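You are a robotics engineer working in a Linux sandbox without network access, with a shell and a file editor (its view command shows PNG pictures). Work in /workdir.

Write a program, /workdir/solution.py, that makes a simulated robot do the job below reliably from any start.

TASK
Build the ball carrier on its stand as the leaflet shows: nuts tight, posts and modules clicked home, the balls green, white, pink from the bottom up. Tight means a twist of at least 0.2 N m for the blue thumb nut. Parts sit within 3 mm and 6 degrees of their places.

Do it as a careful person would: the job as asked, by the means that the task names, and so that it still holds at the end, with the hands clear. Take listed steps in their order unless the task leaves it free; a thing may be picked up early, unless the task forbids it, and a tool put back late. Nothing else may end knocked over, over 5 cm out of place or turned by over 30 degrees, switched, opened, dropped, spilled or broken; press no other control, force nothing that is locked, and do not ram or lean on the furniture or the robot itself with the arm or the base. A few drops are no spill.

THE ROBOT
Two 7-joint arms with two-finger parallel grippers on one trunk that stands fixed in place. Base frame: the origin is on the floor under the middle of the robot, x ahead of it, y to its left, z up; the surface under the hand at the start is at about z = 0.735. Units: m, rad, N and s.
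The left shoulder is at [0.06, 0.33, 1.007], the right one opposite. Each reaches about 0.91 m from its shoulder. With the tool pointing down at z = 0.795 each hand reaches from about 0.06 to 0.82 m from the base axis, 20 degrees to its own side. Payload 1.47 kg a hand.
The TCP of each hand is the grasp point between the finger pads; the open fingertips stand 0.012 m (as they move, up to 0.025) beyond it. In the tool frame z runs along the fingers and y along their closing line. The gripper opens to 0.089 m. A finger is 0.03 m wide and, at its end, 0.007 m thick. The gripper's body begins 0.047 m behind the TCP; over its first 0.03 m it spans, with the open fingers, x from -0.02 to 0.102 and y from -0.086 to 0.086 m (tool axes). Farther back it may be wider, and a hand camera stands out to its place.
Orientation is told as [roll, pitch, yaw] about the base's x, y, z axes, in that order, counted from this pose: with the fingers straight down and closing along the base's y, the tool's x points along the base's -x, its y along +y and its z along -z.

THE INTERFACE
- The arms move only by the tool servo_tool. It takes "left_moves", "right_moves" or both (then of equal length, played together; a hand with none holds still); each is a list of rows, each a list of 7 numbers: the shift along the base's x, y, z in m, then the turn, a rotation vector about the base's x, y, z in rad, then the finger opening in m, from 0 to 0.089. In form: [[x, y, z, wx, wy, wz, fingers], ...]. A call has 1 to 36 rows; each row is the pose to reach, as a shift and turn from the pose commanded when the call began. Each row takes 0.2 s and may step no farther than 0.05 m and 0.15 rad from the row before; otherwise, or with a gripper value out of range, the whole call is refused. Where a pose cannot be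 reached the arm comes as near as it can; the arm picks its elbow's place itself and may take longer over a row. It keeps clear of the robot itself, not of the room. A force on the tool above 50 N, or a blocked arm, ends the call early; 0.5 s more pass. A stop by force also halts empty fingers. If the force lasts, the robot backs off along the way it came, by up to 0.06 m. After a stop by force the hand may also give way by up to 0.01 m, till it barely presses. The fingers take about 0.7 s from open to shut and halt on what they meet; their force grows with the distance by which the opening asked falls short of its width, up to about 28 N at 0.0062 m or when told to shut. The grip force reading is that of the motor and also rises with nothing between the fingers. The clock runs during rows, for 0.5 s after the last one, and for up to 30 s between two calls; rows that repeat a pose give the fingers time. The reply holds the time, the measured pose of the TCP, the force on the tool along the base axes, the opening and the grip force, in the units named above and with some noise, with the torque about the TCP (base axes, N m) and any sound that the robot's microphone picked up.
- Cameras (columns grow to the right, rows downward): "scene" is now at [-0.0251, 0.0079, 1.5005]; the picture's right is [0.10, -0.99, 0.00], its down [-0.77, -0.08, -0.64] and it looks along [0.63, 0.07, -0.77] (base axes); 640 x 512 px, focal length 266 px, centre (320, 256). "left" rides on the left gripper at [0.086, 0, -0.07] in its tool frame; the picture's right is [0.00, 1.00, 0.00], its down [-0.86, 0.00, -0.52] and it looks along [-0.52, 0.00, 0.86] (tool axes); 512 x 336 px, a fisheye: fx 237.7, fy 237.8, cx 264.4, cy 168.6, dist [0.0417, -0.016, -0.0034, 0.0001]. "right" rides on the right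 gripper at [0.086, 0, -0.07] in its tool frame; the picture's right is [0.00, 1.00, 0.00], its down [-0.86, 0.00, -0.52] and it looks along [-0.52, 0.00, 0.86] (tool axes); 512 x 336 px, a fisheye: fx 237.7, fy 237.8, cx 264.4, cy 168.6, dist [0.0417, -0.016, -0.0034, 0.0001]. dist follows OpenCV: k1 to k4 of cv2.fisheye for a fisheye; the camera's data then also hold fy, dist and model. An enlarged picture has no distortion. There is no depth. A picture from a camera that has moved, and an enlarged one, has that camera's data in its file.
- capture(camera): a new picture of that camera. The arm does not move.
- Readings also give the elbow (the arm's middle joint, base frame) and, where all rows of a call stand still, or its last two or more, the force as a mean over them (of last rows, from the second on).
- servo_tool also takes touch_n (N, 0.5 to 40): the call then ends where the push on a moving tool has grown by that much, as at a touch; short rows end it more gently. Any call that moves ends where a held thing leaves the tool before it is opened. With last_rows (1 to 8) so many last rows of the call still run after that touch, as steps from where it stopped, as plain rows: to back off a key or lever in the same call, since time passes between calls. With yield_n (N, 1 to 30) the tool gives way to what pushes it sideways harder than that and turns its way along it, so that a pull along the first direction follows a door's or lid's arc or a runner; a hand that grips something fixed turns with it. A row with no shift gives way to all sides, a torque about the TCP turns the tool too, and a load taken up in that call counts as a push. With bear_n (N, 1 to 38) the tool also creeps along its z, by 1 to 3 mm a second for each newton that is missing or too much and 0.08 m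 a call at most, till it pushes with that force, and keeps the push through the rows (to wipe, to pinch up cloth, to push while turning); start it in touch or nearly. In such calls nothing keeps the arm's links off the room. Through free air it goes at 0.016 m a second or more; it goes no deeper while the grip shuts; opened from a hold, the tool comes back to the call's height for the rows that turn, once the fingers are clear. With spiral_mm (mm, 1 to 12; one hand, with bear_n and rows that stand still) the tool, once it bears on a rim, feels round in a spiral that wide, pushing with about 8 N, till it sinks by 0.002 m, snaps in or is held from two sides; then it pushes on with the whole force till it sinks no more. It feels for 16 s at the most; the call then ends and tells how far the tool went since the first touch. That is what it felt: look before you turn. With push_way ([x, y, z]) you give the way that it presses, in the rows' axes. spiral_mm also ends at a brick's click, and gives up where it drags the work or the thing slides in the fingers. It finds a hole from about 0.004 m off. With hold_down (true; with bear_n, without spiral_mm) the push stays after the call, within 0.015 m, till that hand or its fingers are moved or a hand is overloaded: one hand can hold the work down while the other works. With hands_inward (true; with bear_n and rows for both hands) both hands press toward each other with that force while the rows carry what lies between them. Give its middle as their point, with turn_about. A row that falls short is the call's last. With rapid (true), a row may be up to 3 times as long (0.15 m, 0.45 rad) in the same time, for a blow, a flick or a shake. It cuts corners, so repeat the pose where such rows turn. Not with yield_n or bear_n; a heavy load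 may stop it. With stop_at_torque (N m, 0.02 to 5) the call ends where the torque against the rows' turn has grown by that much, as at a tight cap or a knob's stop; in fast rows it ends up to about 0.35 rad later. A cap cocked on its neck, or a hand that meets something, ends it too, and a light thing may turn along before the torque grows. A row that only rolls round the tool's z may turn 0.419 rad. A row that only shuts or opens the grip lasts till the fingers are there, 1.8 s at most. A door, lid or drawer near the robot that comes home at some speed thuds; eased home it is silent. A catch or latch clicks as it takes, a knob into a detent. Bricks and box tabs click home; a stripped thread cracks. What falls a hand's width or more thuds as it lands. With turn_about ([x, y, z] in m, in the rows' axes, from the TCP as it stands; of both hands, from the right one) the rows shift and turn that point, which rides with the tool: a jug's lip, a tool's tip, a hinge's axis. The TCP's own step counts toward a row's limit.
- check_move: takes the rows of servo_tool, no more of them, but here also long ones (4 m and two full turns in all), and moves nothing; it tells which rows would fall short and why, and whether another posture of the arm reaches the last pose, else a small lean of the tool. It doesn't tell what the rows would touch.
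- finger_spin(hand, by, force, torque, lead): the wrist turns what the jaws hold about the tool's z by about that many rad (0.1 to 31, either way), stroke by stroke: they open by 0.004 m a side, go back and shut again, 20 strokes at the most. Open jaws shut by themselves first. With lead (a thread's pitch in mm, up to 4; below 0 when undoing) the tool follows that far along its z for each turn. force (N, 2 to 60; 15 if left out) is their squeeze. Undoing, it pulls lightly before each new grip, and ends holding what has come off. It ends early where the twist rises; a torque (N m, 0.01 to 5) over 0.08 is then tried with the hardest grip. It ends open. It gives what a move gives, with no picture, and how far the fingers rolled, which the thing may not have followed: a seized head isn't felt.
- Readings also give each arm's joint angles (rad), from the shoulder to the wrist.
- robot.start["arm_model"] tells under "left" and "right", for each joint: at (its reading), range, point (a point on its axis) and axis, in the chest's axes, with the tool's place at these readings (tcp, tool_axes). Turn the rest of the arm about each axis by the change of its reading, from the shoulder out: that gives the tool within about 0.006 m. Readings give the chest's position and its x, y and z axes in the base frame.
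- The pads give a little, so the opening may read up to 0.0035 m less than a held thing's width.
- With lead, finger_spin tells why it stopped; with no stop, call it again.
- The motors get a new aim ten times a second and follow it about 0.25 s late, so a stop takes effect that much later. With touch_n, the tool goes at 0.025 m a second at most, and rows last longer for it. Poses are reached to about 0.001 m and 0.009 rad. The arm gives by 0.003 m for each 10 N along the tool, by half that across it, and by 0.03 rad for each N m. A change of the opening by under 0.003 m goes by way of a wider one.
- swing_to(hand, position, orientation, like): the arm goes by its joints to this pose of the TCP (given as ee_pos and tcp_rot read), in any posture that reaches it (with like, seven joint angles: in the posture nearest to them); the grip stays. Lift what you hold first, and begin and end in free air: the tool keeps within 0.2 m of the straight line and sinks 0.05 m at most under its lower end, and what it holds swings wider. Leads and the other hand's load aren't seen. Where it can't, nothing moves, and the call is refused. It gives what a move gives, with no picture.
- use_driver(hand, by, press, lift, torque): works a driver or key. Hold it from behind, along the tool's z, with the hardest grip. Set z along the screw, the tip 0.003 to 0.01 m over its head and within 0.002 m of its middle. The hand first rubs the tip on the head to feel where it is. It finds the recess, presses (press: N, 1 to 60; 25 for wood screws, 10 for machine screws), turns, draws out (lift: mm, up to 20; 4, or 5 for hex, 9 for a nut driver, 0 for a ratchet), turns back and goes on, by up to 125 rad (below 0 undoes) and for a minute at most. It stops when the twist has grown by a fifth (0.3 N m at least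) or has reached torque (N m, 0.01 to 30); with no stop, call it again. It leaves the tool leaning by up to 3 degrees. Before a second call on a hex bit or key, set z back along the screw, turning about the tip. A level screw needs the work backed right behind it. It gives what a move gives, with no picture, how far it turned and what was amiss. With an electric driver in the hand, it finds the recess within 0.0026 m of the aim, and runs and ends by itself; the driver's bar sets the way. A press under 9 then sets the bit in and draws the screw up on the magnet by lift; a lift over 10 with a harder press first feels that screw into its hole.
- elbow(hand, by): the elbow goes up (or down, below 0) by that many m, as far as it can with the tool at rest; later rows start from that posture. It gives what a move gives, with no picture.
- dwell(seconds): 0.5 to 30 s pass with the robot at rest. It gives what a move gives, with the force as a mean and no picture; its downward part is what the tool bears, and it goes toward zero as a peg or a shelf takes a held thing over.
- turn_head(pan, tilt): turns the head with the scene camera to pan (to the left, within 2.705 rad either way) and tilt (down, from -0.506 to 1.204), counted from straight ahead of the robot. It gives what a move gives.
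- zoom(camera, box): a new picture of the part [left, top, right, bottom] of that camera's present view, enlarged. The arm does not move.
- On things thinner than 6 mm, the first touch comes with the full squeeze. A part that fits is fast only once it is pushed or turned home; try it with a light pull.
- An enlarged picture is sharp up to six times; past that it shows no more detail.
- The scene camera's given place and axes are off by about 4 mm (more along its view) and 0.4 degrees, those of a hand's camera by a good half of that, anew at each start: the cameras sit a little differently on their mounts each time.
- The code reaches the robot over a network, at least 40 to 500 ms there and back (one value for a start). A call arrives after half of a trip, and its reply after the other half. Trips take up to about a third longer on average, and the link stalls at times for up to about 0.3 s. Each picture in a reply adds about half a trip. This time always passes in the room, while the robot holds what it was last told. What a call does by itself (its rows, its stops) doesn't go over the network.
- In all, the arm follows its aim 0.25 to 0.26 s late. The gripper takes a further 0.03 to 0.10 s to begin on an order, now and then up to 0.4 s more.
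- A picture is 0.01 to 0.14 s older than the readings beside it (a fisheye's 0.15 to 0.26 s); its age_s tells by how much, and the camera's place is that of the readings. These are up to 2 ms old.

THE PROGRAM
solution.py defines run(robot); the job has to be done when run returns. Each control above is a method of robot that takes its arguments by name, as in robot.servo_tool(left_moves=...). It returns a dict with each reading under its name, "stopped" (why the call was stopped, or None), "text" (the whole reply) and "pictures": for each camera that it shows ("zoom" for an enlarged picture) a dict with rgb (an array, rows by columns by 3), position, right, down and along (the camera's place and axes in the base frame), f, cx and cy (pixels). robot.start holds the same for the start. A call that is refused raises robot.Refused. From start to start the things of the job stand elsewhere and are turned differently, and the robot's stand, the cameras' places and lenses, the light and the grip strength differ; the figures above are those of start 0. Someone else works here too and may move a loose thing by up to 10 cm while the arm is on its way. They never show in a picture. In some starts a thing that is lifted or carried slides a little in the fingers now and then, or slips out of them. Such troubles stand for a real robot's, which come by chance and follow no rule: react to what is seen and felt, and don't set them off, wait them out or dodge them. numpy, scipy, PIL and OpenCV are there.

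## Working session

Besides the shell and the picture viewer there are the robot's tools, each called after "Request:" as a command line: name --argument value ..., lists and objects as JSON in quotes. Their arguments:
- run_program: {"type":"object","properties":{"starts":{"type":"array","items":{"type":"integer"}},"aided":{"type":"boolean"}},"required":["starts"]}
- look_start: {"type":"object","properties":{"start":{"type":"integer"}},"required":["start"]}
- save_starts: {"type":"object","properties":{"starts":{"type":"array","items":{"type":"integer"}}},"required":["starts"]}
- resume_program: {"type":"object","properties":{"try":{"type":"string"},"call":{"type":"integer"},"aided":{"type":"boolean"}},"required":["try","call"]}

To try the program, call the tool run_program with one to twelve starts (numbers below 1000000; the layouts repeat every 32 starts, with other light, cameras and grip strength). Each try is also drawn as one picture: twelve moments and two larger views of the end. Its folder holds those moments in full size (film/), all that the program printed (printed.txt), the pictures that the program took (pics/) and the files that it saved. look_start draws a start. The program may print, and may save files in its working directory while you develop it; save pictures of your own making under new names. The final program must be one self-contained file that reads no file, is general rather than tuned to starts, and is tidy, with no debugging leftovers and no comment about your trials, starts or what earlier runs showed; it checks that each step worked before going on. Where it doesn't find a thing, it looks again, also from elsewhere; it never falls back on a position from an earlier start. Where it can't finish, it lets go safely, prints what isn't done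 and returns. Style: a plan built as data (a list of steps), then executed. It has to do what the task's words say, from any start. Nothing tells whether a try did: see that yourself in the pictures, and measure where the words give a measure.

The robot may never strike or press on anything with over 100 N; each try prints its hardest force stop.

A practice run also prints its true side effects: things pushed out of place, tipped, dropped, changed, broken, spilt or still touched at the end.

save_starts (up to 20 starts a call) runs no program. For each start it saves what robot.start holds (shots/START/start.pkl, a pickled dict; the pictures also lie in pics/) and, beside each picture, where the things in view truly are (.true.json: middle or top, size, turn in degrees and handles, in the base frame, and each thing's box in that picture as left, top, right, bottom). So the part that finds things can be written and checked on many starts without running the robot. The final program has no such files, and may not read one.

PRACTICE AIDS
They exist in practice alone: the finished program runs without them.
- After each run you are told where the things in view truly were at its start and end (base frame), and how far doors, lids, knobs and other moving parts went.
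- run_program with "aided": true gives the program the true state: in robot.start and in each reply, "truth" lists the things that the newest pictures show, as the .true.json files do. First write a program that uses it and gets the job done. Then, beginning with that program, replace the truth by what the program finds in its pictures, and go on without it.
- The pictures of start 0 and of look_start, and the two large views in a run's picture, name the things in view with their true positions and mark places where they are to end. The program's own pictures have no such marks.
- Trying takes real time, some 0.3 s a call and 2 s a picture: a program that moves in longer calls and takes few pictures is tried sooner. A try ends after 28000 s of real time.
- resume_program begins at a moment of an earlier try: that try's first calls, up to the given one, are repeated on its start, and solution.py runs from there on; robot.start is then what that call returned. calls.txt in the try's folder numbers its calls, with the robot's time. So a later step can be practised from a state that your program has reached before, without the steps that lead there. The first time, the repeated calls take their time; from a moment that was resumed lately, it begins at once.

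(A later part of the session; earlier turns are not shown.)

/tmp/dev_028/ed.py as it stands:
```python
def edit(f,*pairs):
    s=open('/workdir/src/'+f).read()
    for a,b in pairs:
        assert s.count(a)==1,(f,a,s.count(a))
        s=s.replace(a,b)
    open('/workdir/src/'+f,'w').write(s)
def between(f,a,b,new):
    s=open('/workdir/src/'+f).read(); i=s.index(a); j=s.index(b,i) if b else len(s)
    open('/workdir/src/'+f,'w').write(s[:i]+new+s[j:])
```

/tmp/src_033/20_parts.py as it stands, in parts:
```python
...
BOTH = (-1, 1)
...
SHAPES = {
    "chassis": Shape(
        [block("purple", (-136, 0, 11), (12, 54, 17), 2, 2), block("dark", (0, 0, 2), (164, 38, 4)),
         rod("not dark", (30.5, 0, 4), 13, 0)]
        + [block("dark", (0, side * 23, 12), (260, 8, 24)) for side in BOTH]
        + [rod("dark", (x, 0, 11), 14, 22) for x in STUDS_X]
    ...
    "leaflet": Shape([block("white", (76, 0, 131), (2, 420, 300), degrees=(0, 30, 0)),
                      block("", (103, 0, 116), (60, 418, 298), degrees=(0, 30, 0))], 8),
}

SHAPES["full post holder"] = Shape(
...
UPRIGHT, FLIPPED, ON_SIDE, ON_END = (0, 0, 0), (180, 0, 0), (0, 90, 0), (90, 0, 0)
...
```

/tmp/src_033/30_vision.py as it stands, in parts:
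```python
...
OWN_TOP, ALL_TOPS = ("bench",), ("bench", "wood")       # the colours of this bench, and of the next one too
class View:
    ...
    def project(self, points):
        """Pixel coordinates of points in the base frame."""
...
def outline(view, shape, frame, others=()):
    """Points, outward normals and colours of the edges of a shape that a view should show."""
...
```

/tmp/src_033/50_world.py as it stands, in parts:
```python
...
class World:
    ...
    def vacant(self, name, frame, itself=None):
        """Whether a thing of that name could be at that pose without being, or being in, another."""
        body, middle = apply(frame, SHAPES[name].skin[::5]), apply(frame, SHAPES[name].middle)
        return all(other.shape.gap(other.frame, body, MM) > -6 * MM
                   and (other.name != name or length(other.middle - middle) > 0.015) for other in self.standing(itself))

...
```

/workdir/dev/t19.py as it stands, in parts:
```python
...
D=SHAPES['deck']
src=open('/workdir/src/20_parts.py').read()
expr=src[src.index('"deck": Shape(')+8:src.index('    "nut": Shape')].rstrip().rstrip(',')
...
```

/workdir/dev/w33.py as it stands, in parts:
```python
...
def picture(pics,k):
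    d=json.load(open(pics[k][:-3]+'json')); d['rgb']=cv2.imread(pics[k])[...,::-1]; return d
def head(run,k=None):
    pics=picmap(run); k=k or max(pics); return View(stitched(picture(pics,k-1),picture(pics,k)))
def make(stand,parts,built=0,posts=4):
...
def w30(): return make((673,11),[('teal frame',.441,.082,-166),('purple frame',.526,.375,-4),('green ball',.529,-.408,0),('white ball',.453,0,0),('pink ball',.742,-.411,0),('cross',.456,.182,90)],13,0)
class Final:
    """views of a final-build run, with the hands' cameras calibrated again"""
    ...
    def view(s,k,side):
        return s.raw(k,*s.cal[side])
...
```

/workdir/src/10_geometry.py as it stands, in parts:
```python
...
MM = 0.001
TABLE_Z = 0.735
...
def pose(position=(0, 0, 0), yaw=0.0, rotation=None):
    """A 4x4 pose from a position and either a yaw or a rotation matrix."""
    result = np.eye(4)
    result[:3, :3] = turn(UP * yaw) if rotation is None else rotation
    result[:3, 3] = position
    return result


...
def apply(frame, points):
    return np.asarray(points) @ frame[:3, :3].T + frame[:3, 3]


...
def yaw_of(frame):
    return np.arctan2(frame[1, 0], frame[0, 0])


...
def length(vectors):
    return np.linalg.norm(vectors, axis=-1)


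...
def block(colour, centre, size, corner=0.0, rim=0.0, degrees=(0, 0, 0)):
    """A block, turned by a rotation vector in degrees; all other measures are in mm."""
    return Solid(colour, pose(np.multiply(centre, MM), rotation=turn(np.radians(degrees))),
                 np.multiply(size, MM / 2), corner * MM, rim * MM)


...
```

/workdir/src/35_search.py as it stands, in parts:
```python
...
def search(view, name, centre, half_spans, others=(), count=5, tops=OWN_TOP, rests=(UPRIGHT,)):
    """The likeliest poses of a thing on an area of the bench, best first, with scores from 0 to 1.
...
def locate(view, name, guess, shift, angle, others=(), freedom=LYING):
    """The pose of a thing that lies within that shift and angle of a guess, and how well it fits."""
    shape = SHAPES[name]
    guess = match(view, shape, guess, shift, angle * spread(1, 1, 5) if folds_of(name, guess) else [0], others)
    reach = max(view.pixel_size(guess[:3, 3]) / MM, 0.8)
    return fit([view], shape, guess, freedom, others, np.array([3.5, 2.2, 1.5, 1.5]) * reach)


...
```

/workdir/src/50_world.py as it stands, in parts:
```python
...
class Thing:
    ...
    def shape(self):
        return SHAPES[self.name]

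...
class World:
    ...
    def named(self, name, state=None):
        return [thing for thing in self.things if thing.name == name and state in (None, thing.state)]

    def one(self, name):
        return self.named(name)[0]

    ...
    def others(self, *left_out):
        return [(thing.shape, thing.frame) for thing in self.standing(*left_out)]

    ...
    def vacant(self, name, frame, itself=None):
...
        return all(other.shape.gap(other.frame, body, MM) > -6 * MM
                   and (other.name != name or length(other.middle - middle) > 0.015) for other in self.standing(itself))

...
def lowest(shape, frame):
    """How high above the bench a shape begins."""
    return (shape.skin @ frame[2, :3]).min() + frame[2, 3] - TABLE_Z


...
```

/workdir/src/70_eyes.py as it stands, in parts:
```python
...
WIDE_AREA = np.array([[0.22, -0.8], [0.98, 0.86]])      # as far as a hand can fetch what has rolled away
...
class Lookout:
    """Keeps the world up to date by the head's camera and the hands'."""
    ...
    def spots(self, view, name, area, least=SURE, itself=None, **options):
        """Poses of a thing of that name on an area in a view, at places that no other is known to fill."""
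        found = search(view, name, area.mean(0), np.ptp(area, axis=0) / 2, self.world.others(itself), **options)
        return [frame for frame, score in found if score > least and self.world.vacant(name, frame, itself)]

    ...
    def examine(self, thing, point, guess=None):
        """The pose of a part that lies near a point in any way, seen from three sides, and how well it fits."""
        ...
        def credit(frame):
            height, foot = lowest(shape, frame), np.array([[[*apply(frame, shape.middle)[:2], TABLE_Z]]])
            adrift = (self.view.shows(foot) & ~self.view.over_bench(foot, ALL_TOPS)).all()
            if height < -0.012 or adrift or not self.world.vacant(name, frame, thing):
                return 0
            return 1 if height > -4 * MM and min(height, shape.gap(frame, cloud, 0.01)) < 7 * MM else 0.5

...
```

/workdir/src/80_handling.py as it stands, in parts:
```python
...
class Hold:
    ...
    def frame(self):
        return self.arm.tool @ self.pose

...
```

```bash
cd /workdir; cat > /tmp/e.py <<'EOF'
exec(open('/workdir/dev/ed.py').read())
edit('50_world.py',('''        """Whether a thing of that name could be at that pose without being, or being in, another."""
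        body, middle = apply(frame, SHAPES[name].skin[::5]), apply(frame, SHAPES[name].middle)
''','''        """Whether a thing of that name could be at that pose without being, or being in, another; a peg may."""
        skin = SHAPES[name].skin
        body, middle = apply(frame, skin[skin[:, 2] > -MM][::5]), apply(frame, SHAPES[name].middle)
'''))
EOF
python /tmp/e.py; sed -i 's/for ks in ((547,550,553),):/for ks in ((547,550,553),(555,557,560)):/' /tmp/d4.py; cat >> /tmp/d4.py <<'EOF'
w,fv=w30(); th=Thing('post',pose([0.731,-0.266,0.75]),'lost'); w.things.append(th)
L=Lookout(None,w,M); L.view=head('033_start30')
t0=time.time(); fs=L.spots(L.view,'post',WIDE_AREA,0.3,th,tops=ALL_TOPS,rests=[ON_SIDE]); print([((apply(f,th.shape.middle)/MM).round(),f[:3,2].round(2)) for f in fs],time.time()-t0)
print([((apply(f,th.shape.middle)/MM).round(),round(s,2)) for f,s in search(L.view,'post',WIDE_AREA.mean(0),np.ptp(WIDE_AREA,axis=0)/2,w.others(th),tops=ALL_TOPS,rests=[ON_SIDE])])
EOF
python /tmp/d4.py | cut -c1-330
```

```text
right calibrated 0.99
left calibrated 0.81
(547, 550, 553) [ 739. -253.  678.] 0.8507591485977173 (array([ 733.7, -267.3,  756.7]), np.float64(9.0), array([-0.03, -0.15])) 13
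(555, 557, 560) [ 715. -282.  745.] 0.8624406456947327 (array([ 733.6, -265.6,  751. ]), np.float64(9.2), array([-0.03, -0.16])) 13
0.81466144323349 [189, 155, 199]
Move True 2.1217503401299425 None
0.006601662785284647
[7.921995342341576, 2, 1.2, 1.2] 0.851978063583374 (array([ 733.6, -265.5,  751. ]), np.float64(9.2), array([-0.03, -0.16])) 0.006008261368875778 True
[3, 2, 1.2, 1.2] 0.8483946919441223 (array([ 733.6, -265.5,  751. ]), np.float64(9.2), array([-0.03, -0.16])) 0.006001166381737644 True
[2, 1.2, 1.2] 0.8019984364509583 (array([ 733.4, -266.7,  757.6]), np.float64(9.1), array([-0.03, -0.16])) 0.012603049947831013 True
[(array([ 902., -204.,  743.]), array([-0.99,  0.14, -0.  ])), (array([ 858., -665.,  743.]), array([1.  , 0.03, 0.  ])), (array([ 752., -188.,  743.]), array([ 0.13, -0.99, -0.  ])), (array([ 931., -665.,  743.]), array([-1.  ,  0.04, -0.  ]))] 2.352635383605957
[(array([ 902., -204.,  743.]), 0.61), (array([ 858., -665.,  743.]), 0.52), (array([ 752., -188.,  743.]), 0.48), (array([ 868., -698.,  743.]), 0.46), (array([ 931., -665.,  743.]), 0.4)]
```

```bash
cd /workdir; sed -n 95,256p src/10_geometry.py
```

```text
# ------------------------------------------------------------------ shapes

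AXES = {"z": np.eye(3), "-z": turn([np.pi, 0, 0]), "y": turn([-np.pi / 2, 0, 0]), "x": turn([0, np.pi / 2, 0])}


@dataclass
class Solid:
    """A block with rounded corners and rims. Rods, rings and balls are special cases.

    One without thickness is a mark: a patch of colour on a face. One without a
    colour hides things and is in the way, but its outline is not looked for.
    """
    colour: str
    frame: np.ndarray
    half: np.ndarray
    corner: float = 0.0
    rim: float = 0.0
    bore: float = 0.0


def block(colour, centre, size, corner=0.0, rim=0.0, degrees=(0, 0, 0)):
    """A block, turned by a rotation vector in degrees; all other measures are in mm."""
    return Solid(colour, pose(np.multiply(centre, MM), rotation=turn(np.radians(degrees))),
                 np.multiply(size, MM / 2), corner * MM, rim * MM)


def rod(colour, centre, diameter, height, axis="z", rim=0.0, bore=0.0):
    """A cylinder or ring; all measures are in mm."""
    return Solid(colour, pose(np.multiply(centre, MM), rotation=AXES[axis]),
                 np.multiply([diameter, diameter, height], MM / 2),
                 diameter * MM / 2, rim * MM, bore * MM / 2)


def contour(half_x, half_y, corner, pitch):
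    """Points and outward normals round a rounded rectangle."""
    points, normals = [], []
    inner = np.array([half_x - corner, half_y - corner, 0.0])
    for quarter in range(4):
        out, ahead = turn(UP * quarter * np.pi / 2).T[:2]
        side = abs(inner @ ahead)
        for t in spread(2 * side, pitch):
            points.append(out * (abs(inner @ out) + corner) + ahead * side * t)
            normals.append(out)
        for t in spread(corner * np.pi / 2, pitch, 3 * (corner > 2 * MM)):
            normal = turn(UP * (t + 1) * np.pi / 4) @ out
            points.append(inner * np.sign(np.round(out + ahead)) + normal * corner)
            normals.append(normal)
    return np.reshape(points, (-1, 3)), np.reshape(normals, (-1, 3))


def spread(span, pitch, least=0):
    """Evenly spaced values in (-1, 1), one for each pitch of the span."""
    count = max(least, int(span / pitch + 0.47))
    return (2 * np.arange(count) + 1) / max(count, 1) - 1


def solid_edges(solid, pitch):
    """Samples on a solid's edges: core point, tangent, both faces' normals, rounding."""
    a, b, h = solid.half
    rims = [(*contour(a, b, solid.corner, pitch), solid.rim)]
    if solid.bore:
        points, normals = contour(solid.bore, solid.bore, solid.bore, pitch)
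        rims.append((points, -normals, 0.0))
    edges = []
    for points, normals, rounding in rims:
        for side in (1, -1) if h else (1,):
            for point, normal in zip(points, normals):
                core = point - rounding * normal + UP * side * (h - rounding)
                edges.append((core, np.cross(UP, normal), UP * side, normal, rounding))
    for sx, sy in ((1, 1), (1, -1), (-1, 1), (-1, -1)):
        for t in spread(2 * (h - solid.rim), pitch):
            core = [sx * (a - solid.corner), sy * (b - solid.corner), t * (h - solid.rim)]
            edges.append((core, UP, [sx, 0, 0], [0, sy, 0], solid.corner))
    axes = solid.frame[:3, :3]
    return [(apply(solid.frame, core), axes @ tangent, axes @ first, axes @ second,
             rounding, solid.colour, h == 0) for core, tangent, first, second, rounding in edges]


def solid_skin(solid, pitch):
    """Points all over a solid's outside."""
    lines = [np.linspace(-half, half, int(2 * half / pitch) + 2) for half in solid.half]
    points = np.stack(np.meshgrid(*lines), -1).reshape(-1, 3)
    points = points[np.any(np.abs(points) >= solid.half, 1)]
    for rounding, axes in ((solid.corner, [1, 1, 0]), (solid.rim, [1, 1, 1])):
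        core = np.where(axes, np.clip(points, rounding - solid.half, solid.half - rounding), points)
        points = core + unit(points - core) * np.minimum(length(points - core), rounding)[:, None]
    return apply(solid.frame, points[length(points[:, :2]) >= solid.bore])


class Shape:
    """A rigid thing made of solids: gives distances to it, and samples of its edges and skin."""

    def __init__(self, solids, pitch=2.5):
        self.pitch = pitch * MM
        self.solids = [s for s in solids if s.half[2] > 0]
        self.frames = np.array([inverse(s.frame) for s in self.solids])
        self.halves = np.array([s.half for s in self.solids])
        self.corners, self.rims, self.bores = np.array(
            [(s.corner, s.rim, s.bore) for s in self.solids]).T
        self.solid_colours = np.array([s.colour for s in self.solids])
        boxes = np.array([apply(s.frame, list(product((-1, 1), repeat=3)) * s.half) for s in self.solids])
        self.lows, self.highs, self.hull = boxes.min(1), boxes.max(1), boxes.reshape(-1, 3)
        self.low, self.high = self.hull.min(0), self.hull.max(0)
        self.middle = (self.low + self.high) / 2
        self.radius = length(self.hull - self.middle).max()
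        edges = [e for s in solids if s.colour for e in solid_edges(s, self.pitch)]
        self.edges = [np.array(column) for column in zip(*edges)]

    @cached_property
    def skin(self):
        return np.vstack([solid_skin(solid, max(self.pitch, 4 * MM)) for solid in self.solids])

    def distances(self, points):
        """Signed distance from each point (shape frame) to each solid."""
        local = np.tensordot(points, self.frames[:, :3, :3], (-1, -1)) + self.frames[:, :3, 3]
        x = np.abs(local[..., 0]) - self.halves[:, 0] + self.corners
        y = np.abs(local[..., 1]) - self.halves[:, 1] + self.corners
        flat = quadrant_distance(x, y) - self.corners
        if self.bores.any():
            inside = self.bores - np.hypot(local[..., 0], local[..., 1])
            flat = np.where(self.bores > 0, np.maximum(flat, inside), flat)
        z = np.abs(local[..., 2]) - self.halves[:, 2]
        return quadrant_distance(flat + self.rims, z + self.rims) - self.rims

    def gaps(self, frame, points, enough):
        """The distances to those of the points that may be nearer than what is enough."""
        hull = apply(frame, self.hull)
        close = apply(inverse(frame), points[within(points, hull.min(0) - enough, hull.max(0) + enough)])
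        close = close[within(close, self.low - enough, self.high + enough)]
        close = close[within(close[:, None], self.lows - enough, self.highs + enough).any(1)]
        return self.distances(close).min(1)

    def gap(self, frame, points, enough):
        """The distance to the nearest of the points, told only up to what is enough."""
        return self.gaps(frame, points, enough).min(initial=enough)

    def struck(self, frame, starts, directions):
        """For each ray the index of the solid that it meets first, or -1."""
        starts = apply(inverse(frame), starts)
        directions = directions @ frame[:3, :3]
        nearest = dot(self.middle - starts, directions)
        miss = length(starts + nearest[:, None] * directions - self.middle)
        along = np.maximum(nearest - self.radius, 0.0)
        result = np.full(len(starts), -1)
        live = np.flatnonzero((miss < self.radius) & (nearest > -self.radius))
        while len(live):
            gaps = self.distances(starts[live] + along[live, None] * directions[live])
            gap = gaps.min(1)
            result[live[gap < 0]] = gaps.argmin(1)[gap < 0]
            along[live] += np.maximum(gap, 2 * MM)
            live = live[(gap >= 0) & (along[live] < nearest[live] + self.radius)]
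        return result


def within(points, low, high):
    return reduce(np.logical_and, ((points[..., k] > low[..., k]) & (points[..., k] < high[..., k]) for k in range(3)))


def quadrant_distance(x, y):
    return np.hypot(np.maximum(x, 0), np.maximum(y, 0)) + np.minimum(np.maximum(x, y), 0)
```

```bash
cd /workdir; cat > /tmp/d6.py <<'EOF'
exec(open('/workdir/dev/w33.py').read())
F=Final('033_start30',(0.583,-0.161,-93))
w,fv=make((673,11),[('pink ball',.742,-.411,0)],11,4)
hv=head('033_start30',544)
for t in w.named('leaflet'):
    f=locate(hv,'leaflet',t.frame,0.09,0.15)[0]; t.frame=locate(hv,'leaflet',f,0.02,0.04)[0]; print((t.frame[:3,3]/MM).round(),np.degrees(yaw_of(t.frame)).round())
posts=w.named('post','loose')
w.things.remove(posts[3]); th=posts[2]; th.state='lost'
def show(f): return (f[:3,3]/MM).round(1), np.degrees(np.arccos(f[2,2])).round(1), f[:2,2].round(2)
class M: arms=None
L=Lookout(None,w,M); L.view=hv
ims=[]
for ks,c in (((564,566,569),[.85,-.19,.743]),):
    vs=[F.view(k,'right') for k in ks]; it=iter(vs); L.peek=lambda *a,**k: next(it)
    f,sh=L.examine(th,np.array(c)); print(ks,sh,f is not None and show(f),[(len(outline(v,th.shape,f,w.others(th))[0]),len(outline(v,th.shape,f)[0])) for v in vs])
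    for v in vs:
        im=np.ascontiguousarray(v.picture['rgb'][...,::-1]).copy()
        for q in v.project(outline(v,th.shape,f,w.others(th))[0]): cv2.circle(im,tuple(q.astype(int)),2,(0,0,255),-1)
        ims.append(im[:500,:500])
cv2.imwrite('/tmp/m.png',np.hstack(ims))
EOF
python /tmp/d6.py | cut -c1-250
```

```text
right calibrated 0.99
left calibrated 0.81
[819.  13. 735.] -1.0
[825. 813. 735.] -1.0
[ 844. -865.  735.] -10.0
(564, 566, 569) 0.5448129177093506 (array([ 830.9, -118.3,  973.3]), np.float64(144.9), array([0.27, 0.51])) [(132, 135), (36, 46), (24, 34)]
```

View /tmp/m.png

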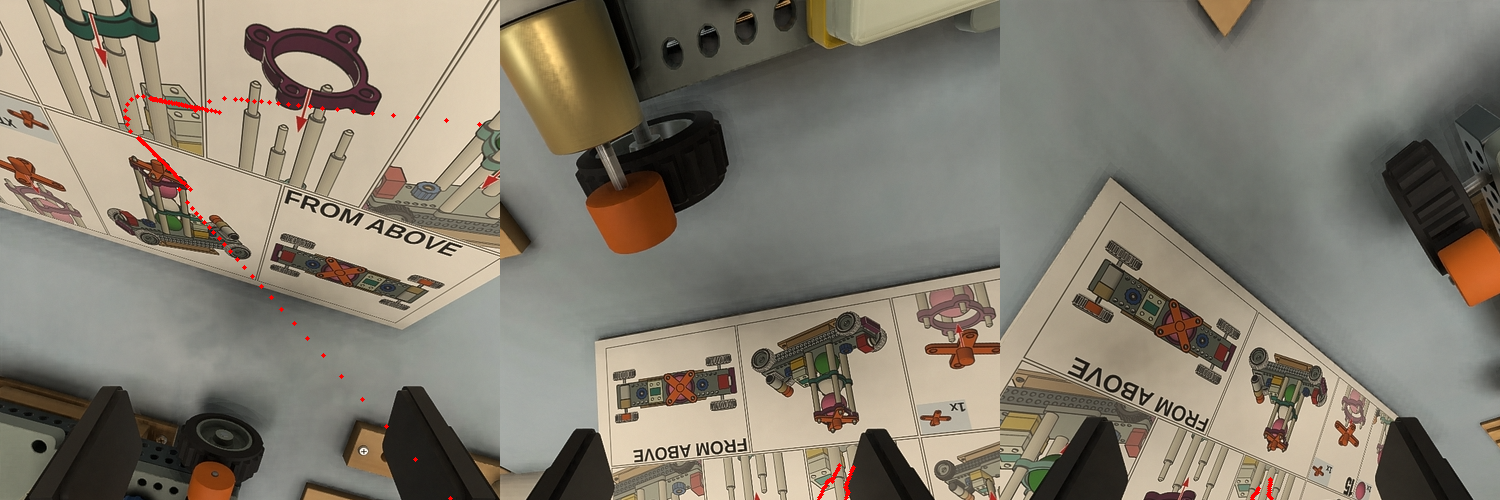

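```bash
cd /workdir; cat > /tmp/e.py <<'EOF'
exec(open('/workdir/dev/ed.py').read())
edit('70_eyes.py',('''            height, foot = lowest(shape, frame), np.array([[[*apply(frame, shape.middle)[:2], TABLE_Z]]])
''','''            middle = apply(frame, shape.middle)
            height, foot = lowest(shape, frame), np.array([[[*middle[:2], TABLE_Z]]])
            elsewhere = guess is not None and length(middle - point) > 0.03 + shape.radius / 2
'''),('''if height < -0.012 or adrift or not''','''if height < -0.012 or adrift or elsewhere or not'''))
edit('20_parts.py',('''                      block("", (103, 0, 116), (60, 418, 298), degrees=(0, 30, 0))], 8),
''','''                      block("", (103, 0, 116), (60, 418, 298), degrees=(0, 30, 0))]
                     + [block("", (150, side * 170, 0.5), (290, 78, 1)) for side in BOTH], 8),
'''))
EOF
python /tmp/e.py; cat > /tmp/d7.py <<'EOF'
exec(open('/workdir/dev/w33.py').read())
w,fv=w30(); hv=head('033_start30')
for t in w.named('leaflet'):
    g=pose(w.one('stand').frame[:3,3]+[0.145,round(t.frame[1,3]-w.one('stand').frame[1,3],2),0])
    f=locate(hv,'leaflet',g,0.09,0.15)[0]; t.frame,s=locate(hv,'leaflet',f,0.02,0.04); print((t.frame[:3,3]/MM).round(),np.degrees(yaw_of(t.frame)).round(),s)
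th=Thing('post',pose([0.731,-0.266,0.75]),'lost'); w.things.append(th)
print([((apply(f,th.shape.middle)/MM).round(),round(s,2)) for f,s in search(hv,'post',WIDE_AREA.mean(0),np.ptp(WIDE_AREA,axis=0)/2,w.others(th),tops=ALL_TOPS,rests=[ON_SIDE])])
im=np.ascontiguousarray(hv.picture['rgb'][...,::-1].astype(np.uint8))
for t in w.named('leaflet'):
    for q in hv.project(t.skin[t.shape.skin[:,2]<0.002]): cv2.circle(im,tuple(q.astype(int)),1,(0,0,255),-1)
cv2.imwrite('/tmp/m.png',im)
EOF
python /tmp/d7.py | cut -c1-300
```

```text
[819.  13. 735.] -1.0 0.9080459475517273
[825. 813. 735.] -1.0 0.78125
[ 870. -856.  735.] 10.0 0.05879562720656395
[(array([ 855., -666.,  743.]), 0.51), (array([ 752., -188.,  743.]), 0.48), (array([ 779., -665.,  743.]), 0.44), (array([653., 777., 743.]), 0.38), (array([572., 699., 743.]), 0.25)]
```

View /tmp/m.png

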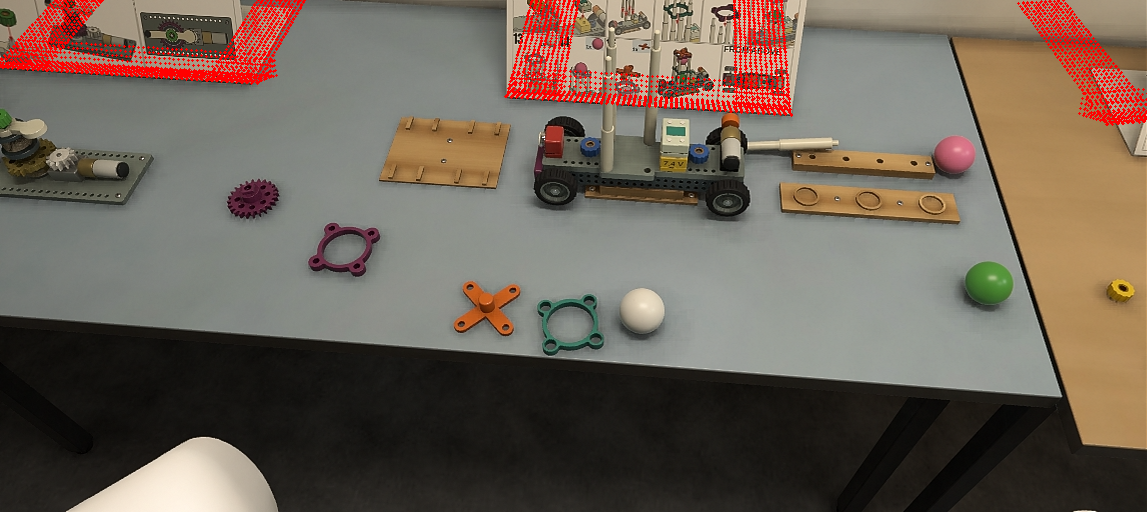

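```bash
cd /workdir && ls && wc -l src/* && diff -rq src /tmp/src_033; diff -r src /tmp/src_033 | head -300
```

```text
__pycache__
dev
pics
runs
shots
solution.py
src
start0
   256 src/10_geometry.py
   184 src/20_parts.py
   258 src/30_vision.py
   180 src/35_search.py
   230 src/40_arm.py
   398 src/50_world.py
    60 src/60_plan.py
   348 src/70_eyes.py
   369 src/80_handling.py
   294 src/85_choosing.py
   131 src/90_build.py
  2708 total
Files src/10_geometry.py and /tmp/src_033/10_geometry.py differ
Files src/20_parts.py and /tmp/src_033/20_parts.py differ
Files src/35_search.py and /tmp/src_033/35_search.py differ
Files src/50_world.py and /tmp/src_033/50_world.py differ
Files src/70_eyes.py and /tmp/src_033/70_eyes.py differ
Files src/80_handling.py and /tmp/src_033/80_handling.py differ
Files src/85_choosing.py and /tmp/src_033/85_choosing.py differ
Files src/90_build.py and /tmp/src_033/90_build.py differ
diff -r src/10_geometry.py /tmp/src_033/10_geometry.py
13c13
< from itertools import combinations, islice, product, takewhile
---
> from itertools import islice, product, takewhile
diff -r src/20_parts.py /tmp/src_033/20_parts.py
92,93c92
<                       block("", (103, 0, 116), (60, 418, 298), degrees=(0, 30, 0))]
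<                      + [block("", (150, side * 170, 0.5), (290, 78, 1)) for side in BOTH], 8),
---
>                       block("", (103, 0, 116), (60, 418, 298), degrees=(0, 30, 0))], 8),
diff -r src/35_search.py /tmp/src_033/35_search.py
140c140
<     The first guess may be close already. credit tells of a pose how likely a thing is to lie so, from 0 to 1.
---
>     credit tells of a pose how likely a thing is to lie so, from 0 to 1.
146,147c146,147
<     def refined(guess, rough=True):
<         frame = fit(views, shape, guess, FREE, (), reaches[:3])[0] if rough else guess
---
>     def refined(guess):
>         frame = fit(views, shape, guess, FREE, (), reaches[:3])[0]
161c161
<     tried = sorted([refined(guesses[0], rough=False), *map(refined, guesses)], key=lambda one: -one[0])
---
>     tried = sorted(map(refined, guesses), key=lambda one: -one[0])
diff -r src/50_world.py /tmp/src_033/50_world.py
25d24
<     doubts: int = 0             # how often it has seemed to lie where no hand gets it
68,70c67,68
<         """Whether a thing of that name could be at that pose without being, or being in, another; a peg may."""
<         skin = SHAPES[name].skin
<         body, middle = apply(frame, skin[skin[:, 2] > -MM][::5]), apply(frame, SHAPES[name].middle)
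---
>         """Whether a thing of that name could be at that pose without being, or being in, another."""
>         body, middle = apply(frame, SHAPES[name].skin[::5]), apply(frame, SHAPES[name].middle)
diff -r src/70_eyes.py /tmp/src_033/70_eyes.py
237c237
<         The longer that takes, the poorer a fit will do; each doubt about the part makes the search last longer.
---
>         The longer that takes, the poorer a fit will do.
247c247
<             if best[1] > sure - 0.025 * len(tried) + 0.1 * thing.doubts:
---
>             if best[1] > sure - 0.025 * len(tried):
258d257
<         rests = RESTS.get(thing.name, [UPRIGHT])[:4]
264c263
<         for frame in self.spots(self.view, thing.name, area, 0.45, thing, tops=tops, rests=rests[:1])[:2]:
---
>         for frame in self.spots(self.view, thing.name, area, 0.45, thing, tops=tops)[:2]:
267a267
>         rests = RESTS.get(thing.name, [UPRIGHT])[:4]
282,284c282
<             middle = apply(frame, shape.middle)
<             height, foot = lowest(shape, frame), np.array([[[*middle[:2], TABLE_Z]]])
<             elsewhere = guess is not None and length(middle - point) > 0.03 + shape.radius / 2
---
>             height, foot = lowest(shape, frame), np.array([[[*apply(frame, shape.middle)[:2], TABLE_Z]]])
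286c284
<             if height < -0.012 or adrift or elsewhere or not self.world.vacant(name, frame, thing):
---
>             if height < -0.012 or adrift or not self.world.vacant(name, frame, thing):
diff -r src/80_handling.py /tmp/src_033/80_handling.py
187c187
<         unsure = (thing.astray or thing.name == "post") and not plugged or abs(hold.height(frame)) > 2 * SEATED
---
>         unsure = thing.astray and not plugged or abs(hold.height(frame)) > 2 * SEATED
diff -r src/85_choosing.py /tmp/src_033/85_choosing.py
163c163
<         tipped = tips(thing.frame) != left
---
>         tipped = tips(thing.frame) > left
260,268d259
<     def barring(self, step):
<         """The fewest posts in their holder without which a hand gets at a step's part."""
<         posts = [post for post in self.world.named("post", "loose") if step.part != "post" and not post.astray]
<         for bound, count, thing in product((AWKWARD, HOPELESS), range(len(posts) + 1), self.world.named(step.part, "loose")):
<             for some in combinations(posts, count):
<                 if Picker(self.arms, thing, self.world.cloud(thing, *some)).best(bound=bound):
<                     return some
<         return ()
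< 
270c261
<         """The next move or drag toward a step, if any, with the spot on the bench where it ends, if it ends on one."""
---
>         """The next move or drag toward a step, with the spot on the bench where a move ends, if it ends on one."""
272c263
<             if thing.state == "loose" and thing.astray and (thing.name != "post" or step.part == "post"):
---
>             if thing.state == "loose" and thing.astray:
290,294c281
<         for post in self.barring(step):
<             move, spot = self.aside(post, step, view, rest=ON_SIDE)
<             if move:
<                 return move, spot
<         return None, None
---
>         raise Trouble(f"no hand can bring the {step.part}")
diff -r src/90_build.py /tmp/src_033/90_build.py
73,76d72
<         if move is None:
<             for thing in world.named(step.part, "loose"):
<                 thing.state, thing.doubts = "lost", thing.doubts + 1
<             raise Trouble(f"no hand can bring the {step.part}")
```

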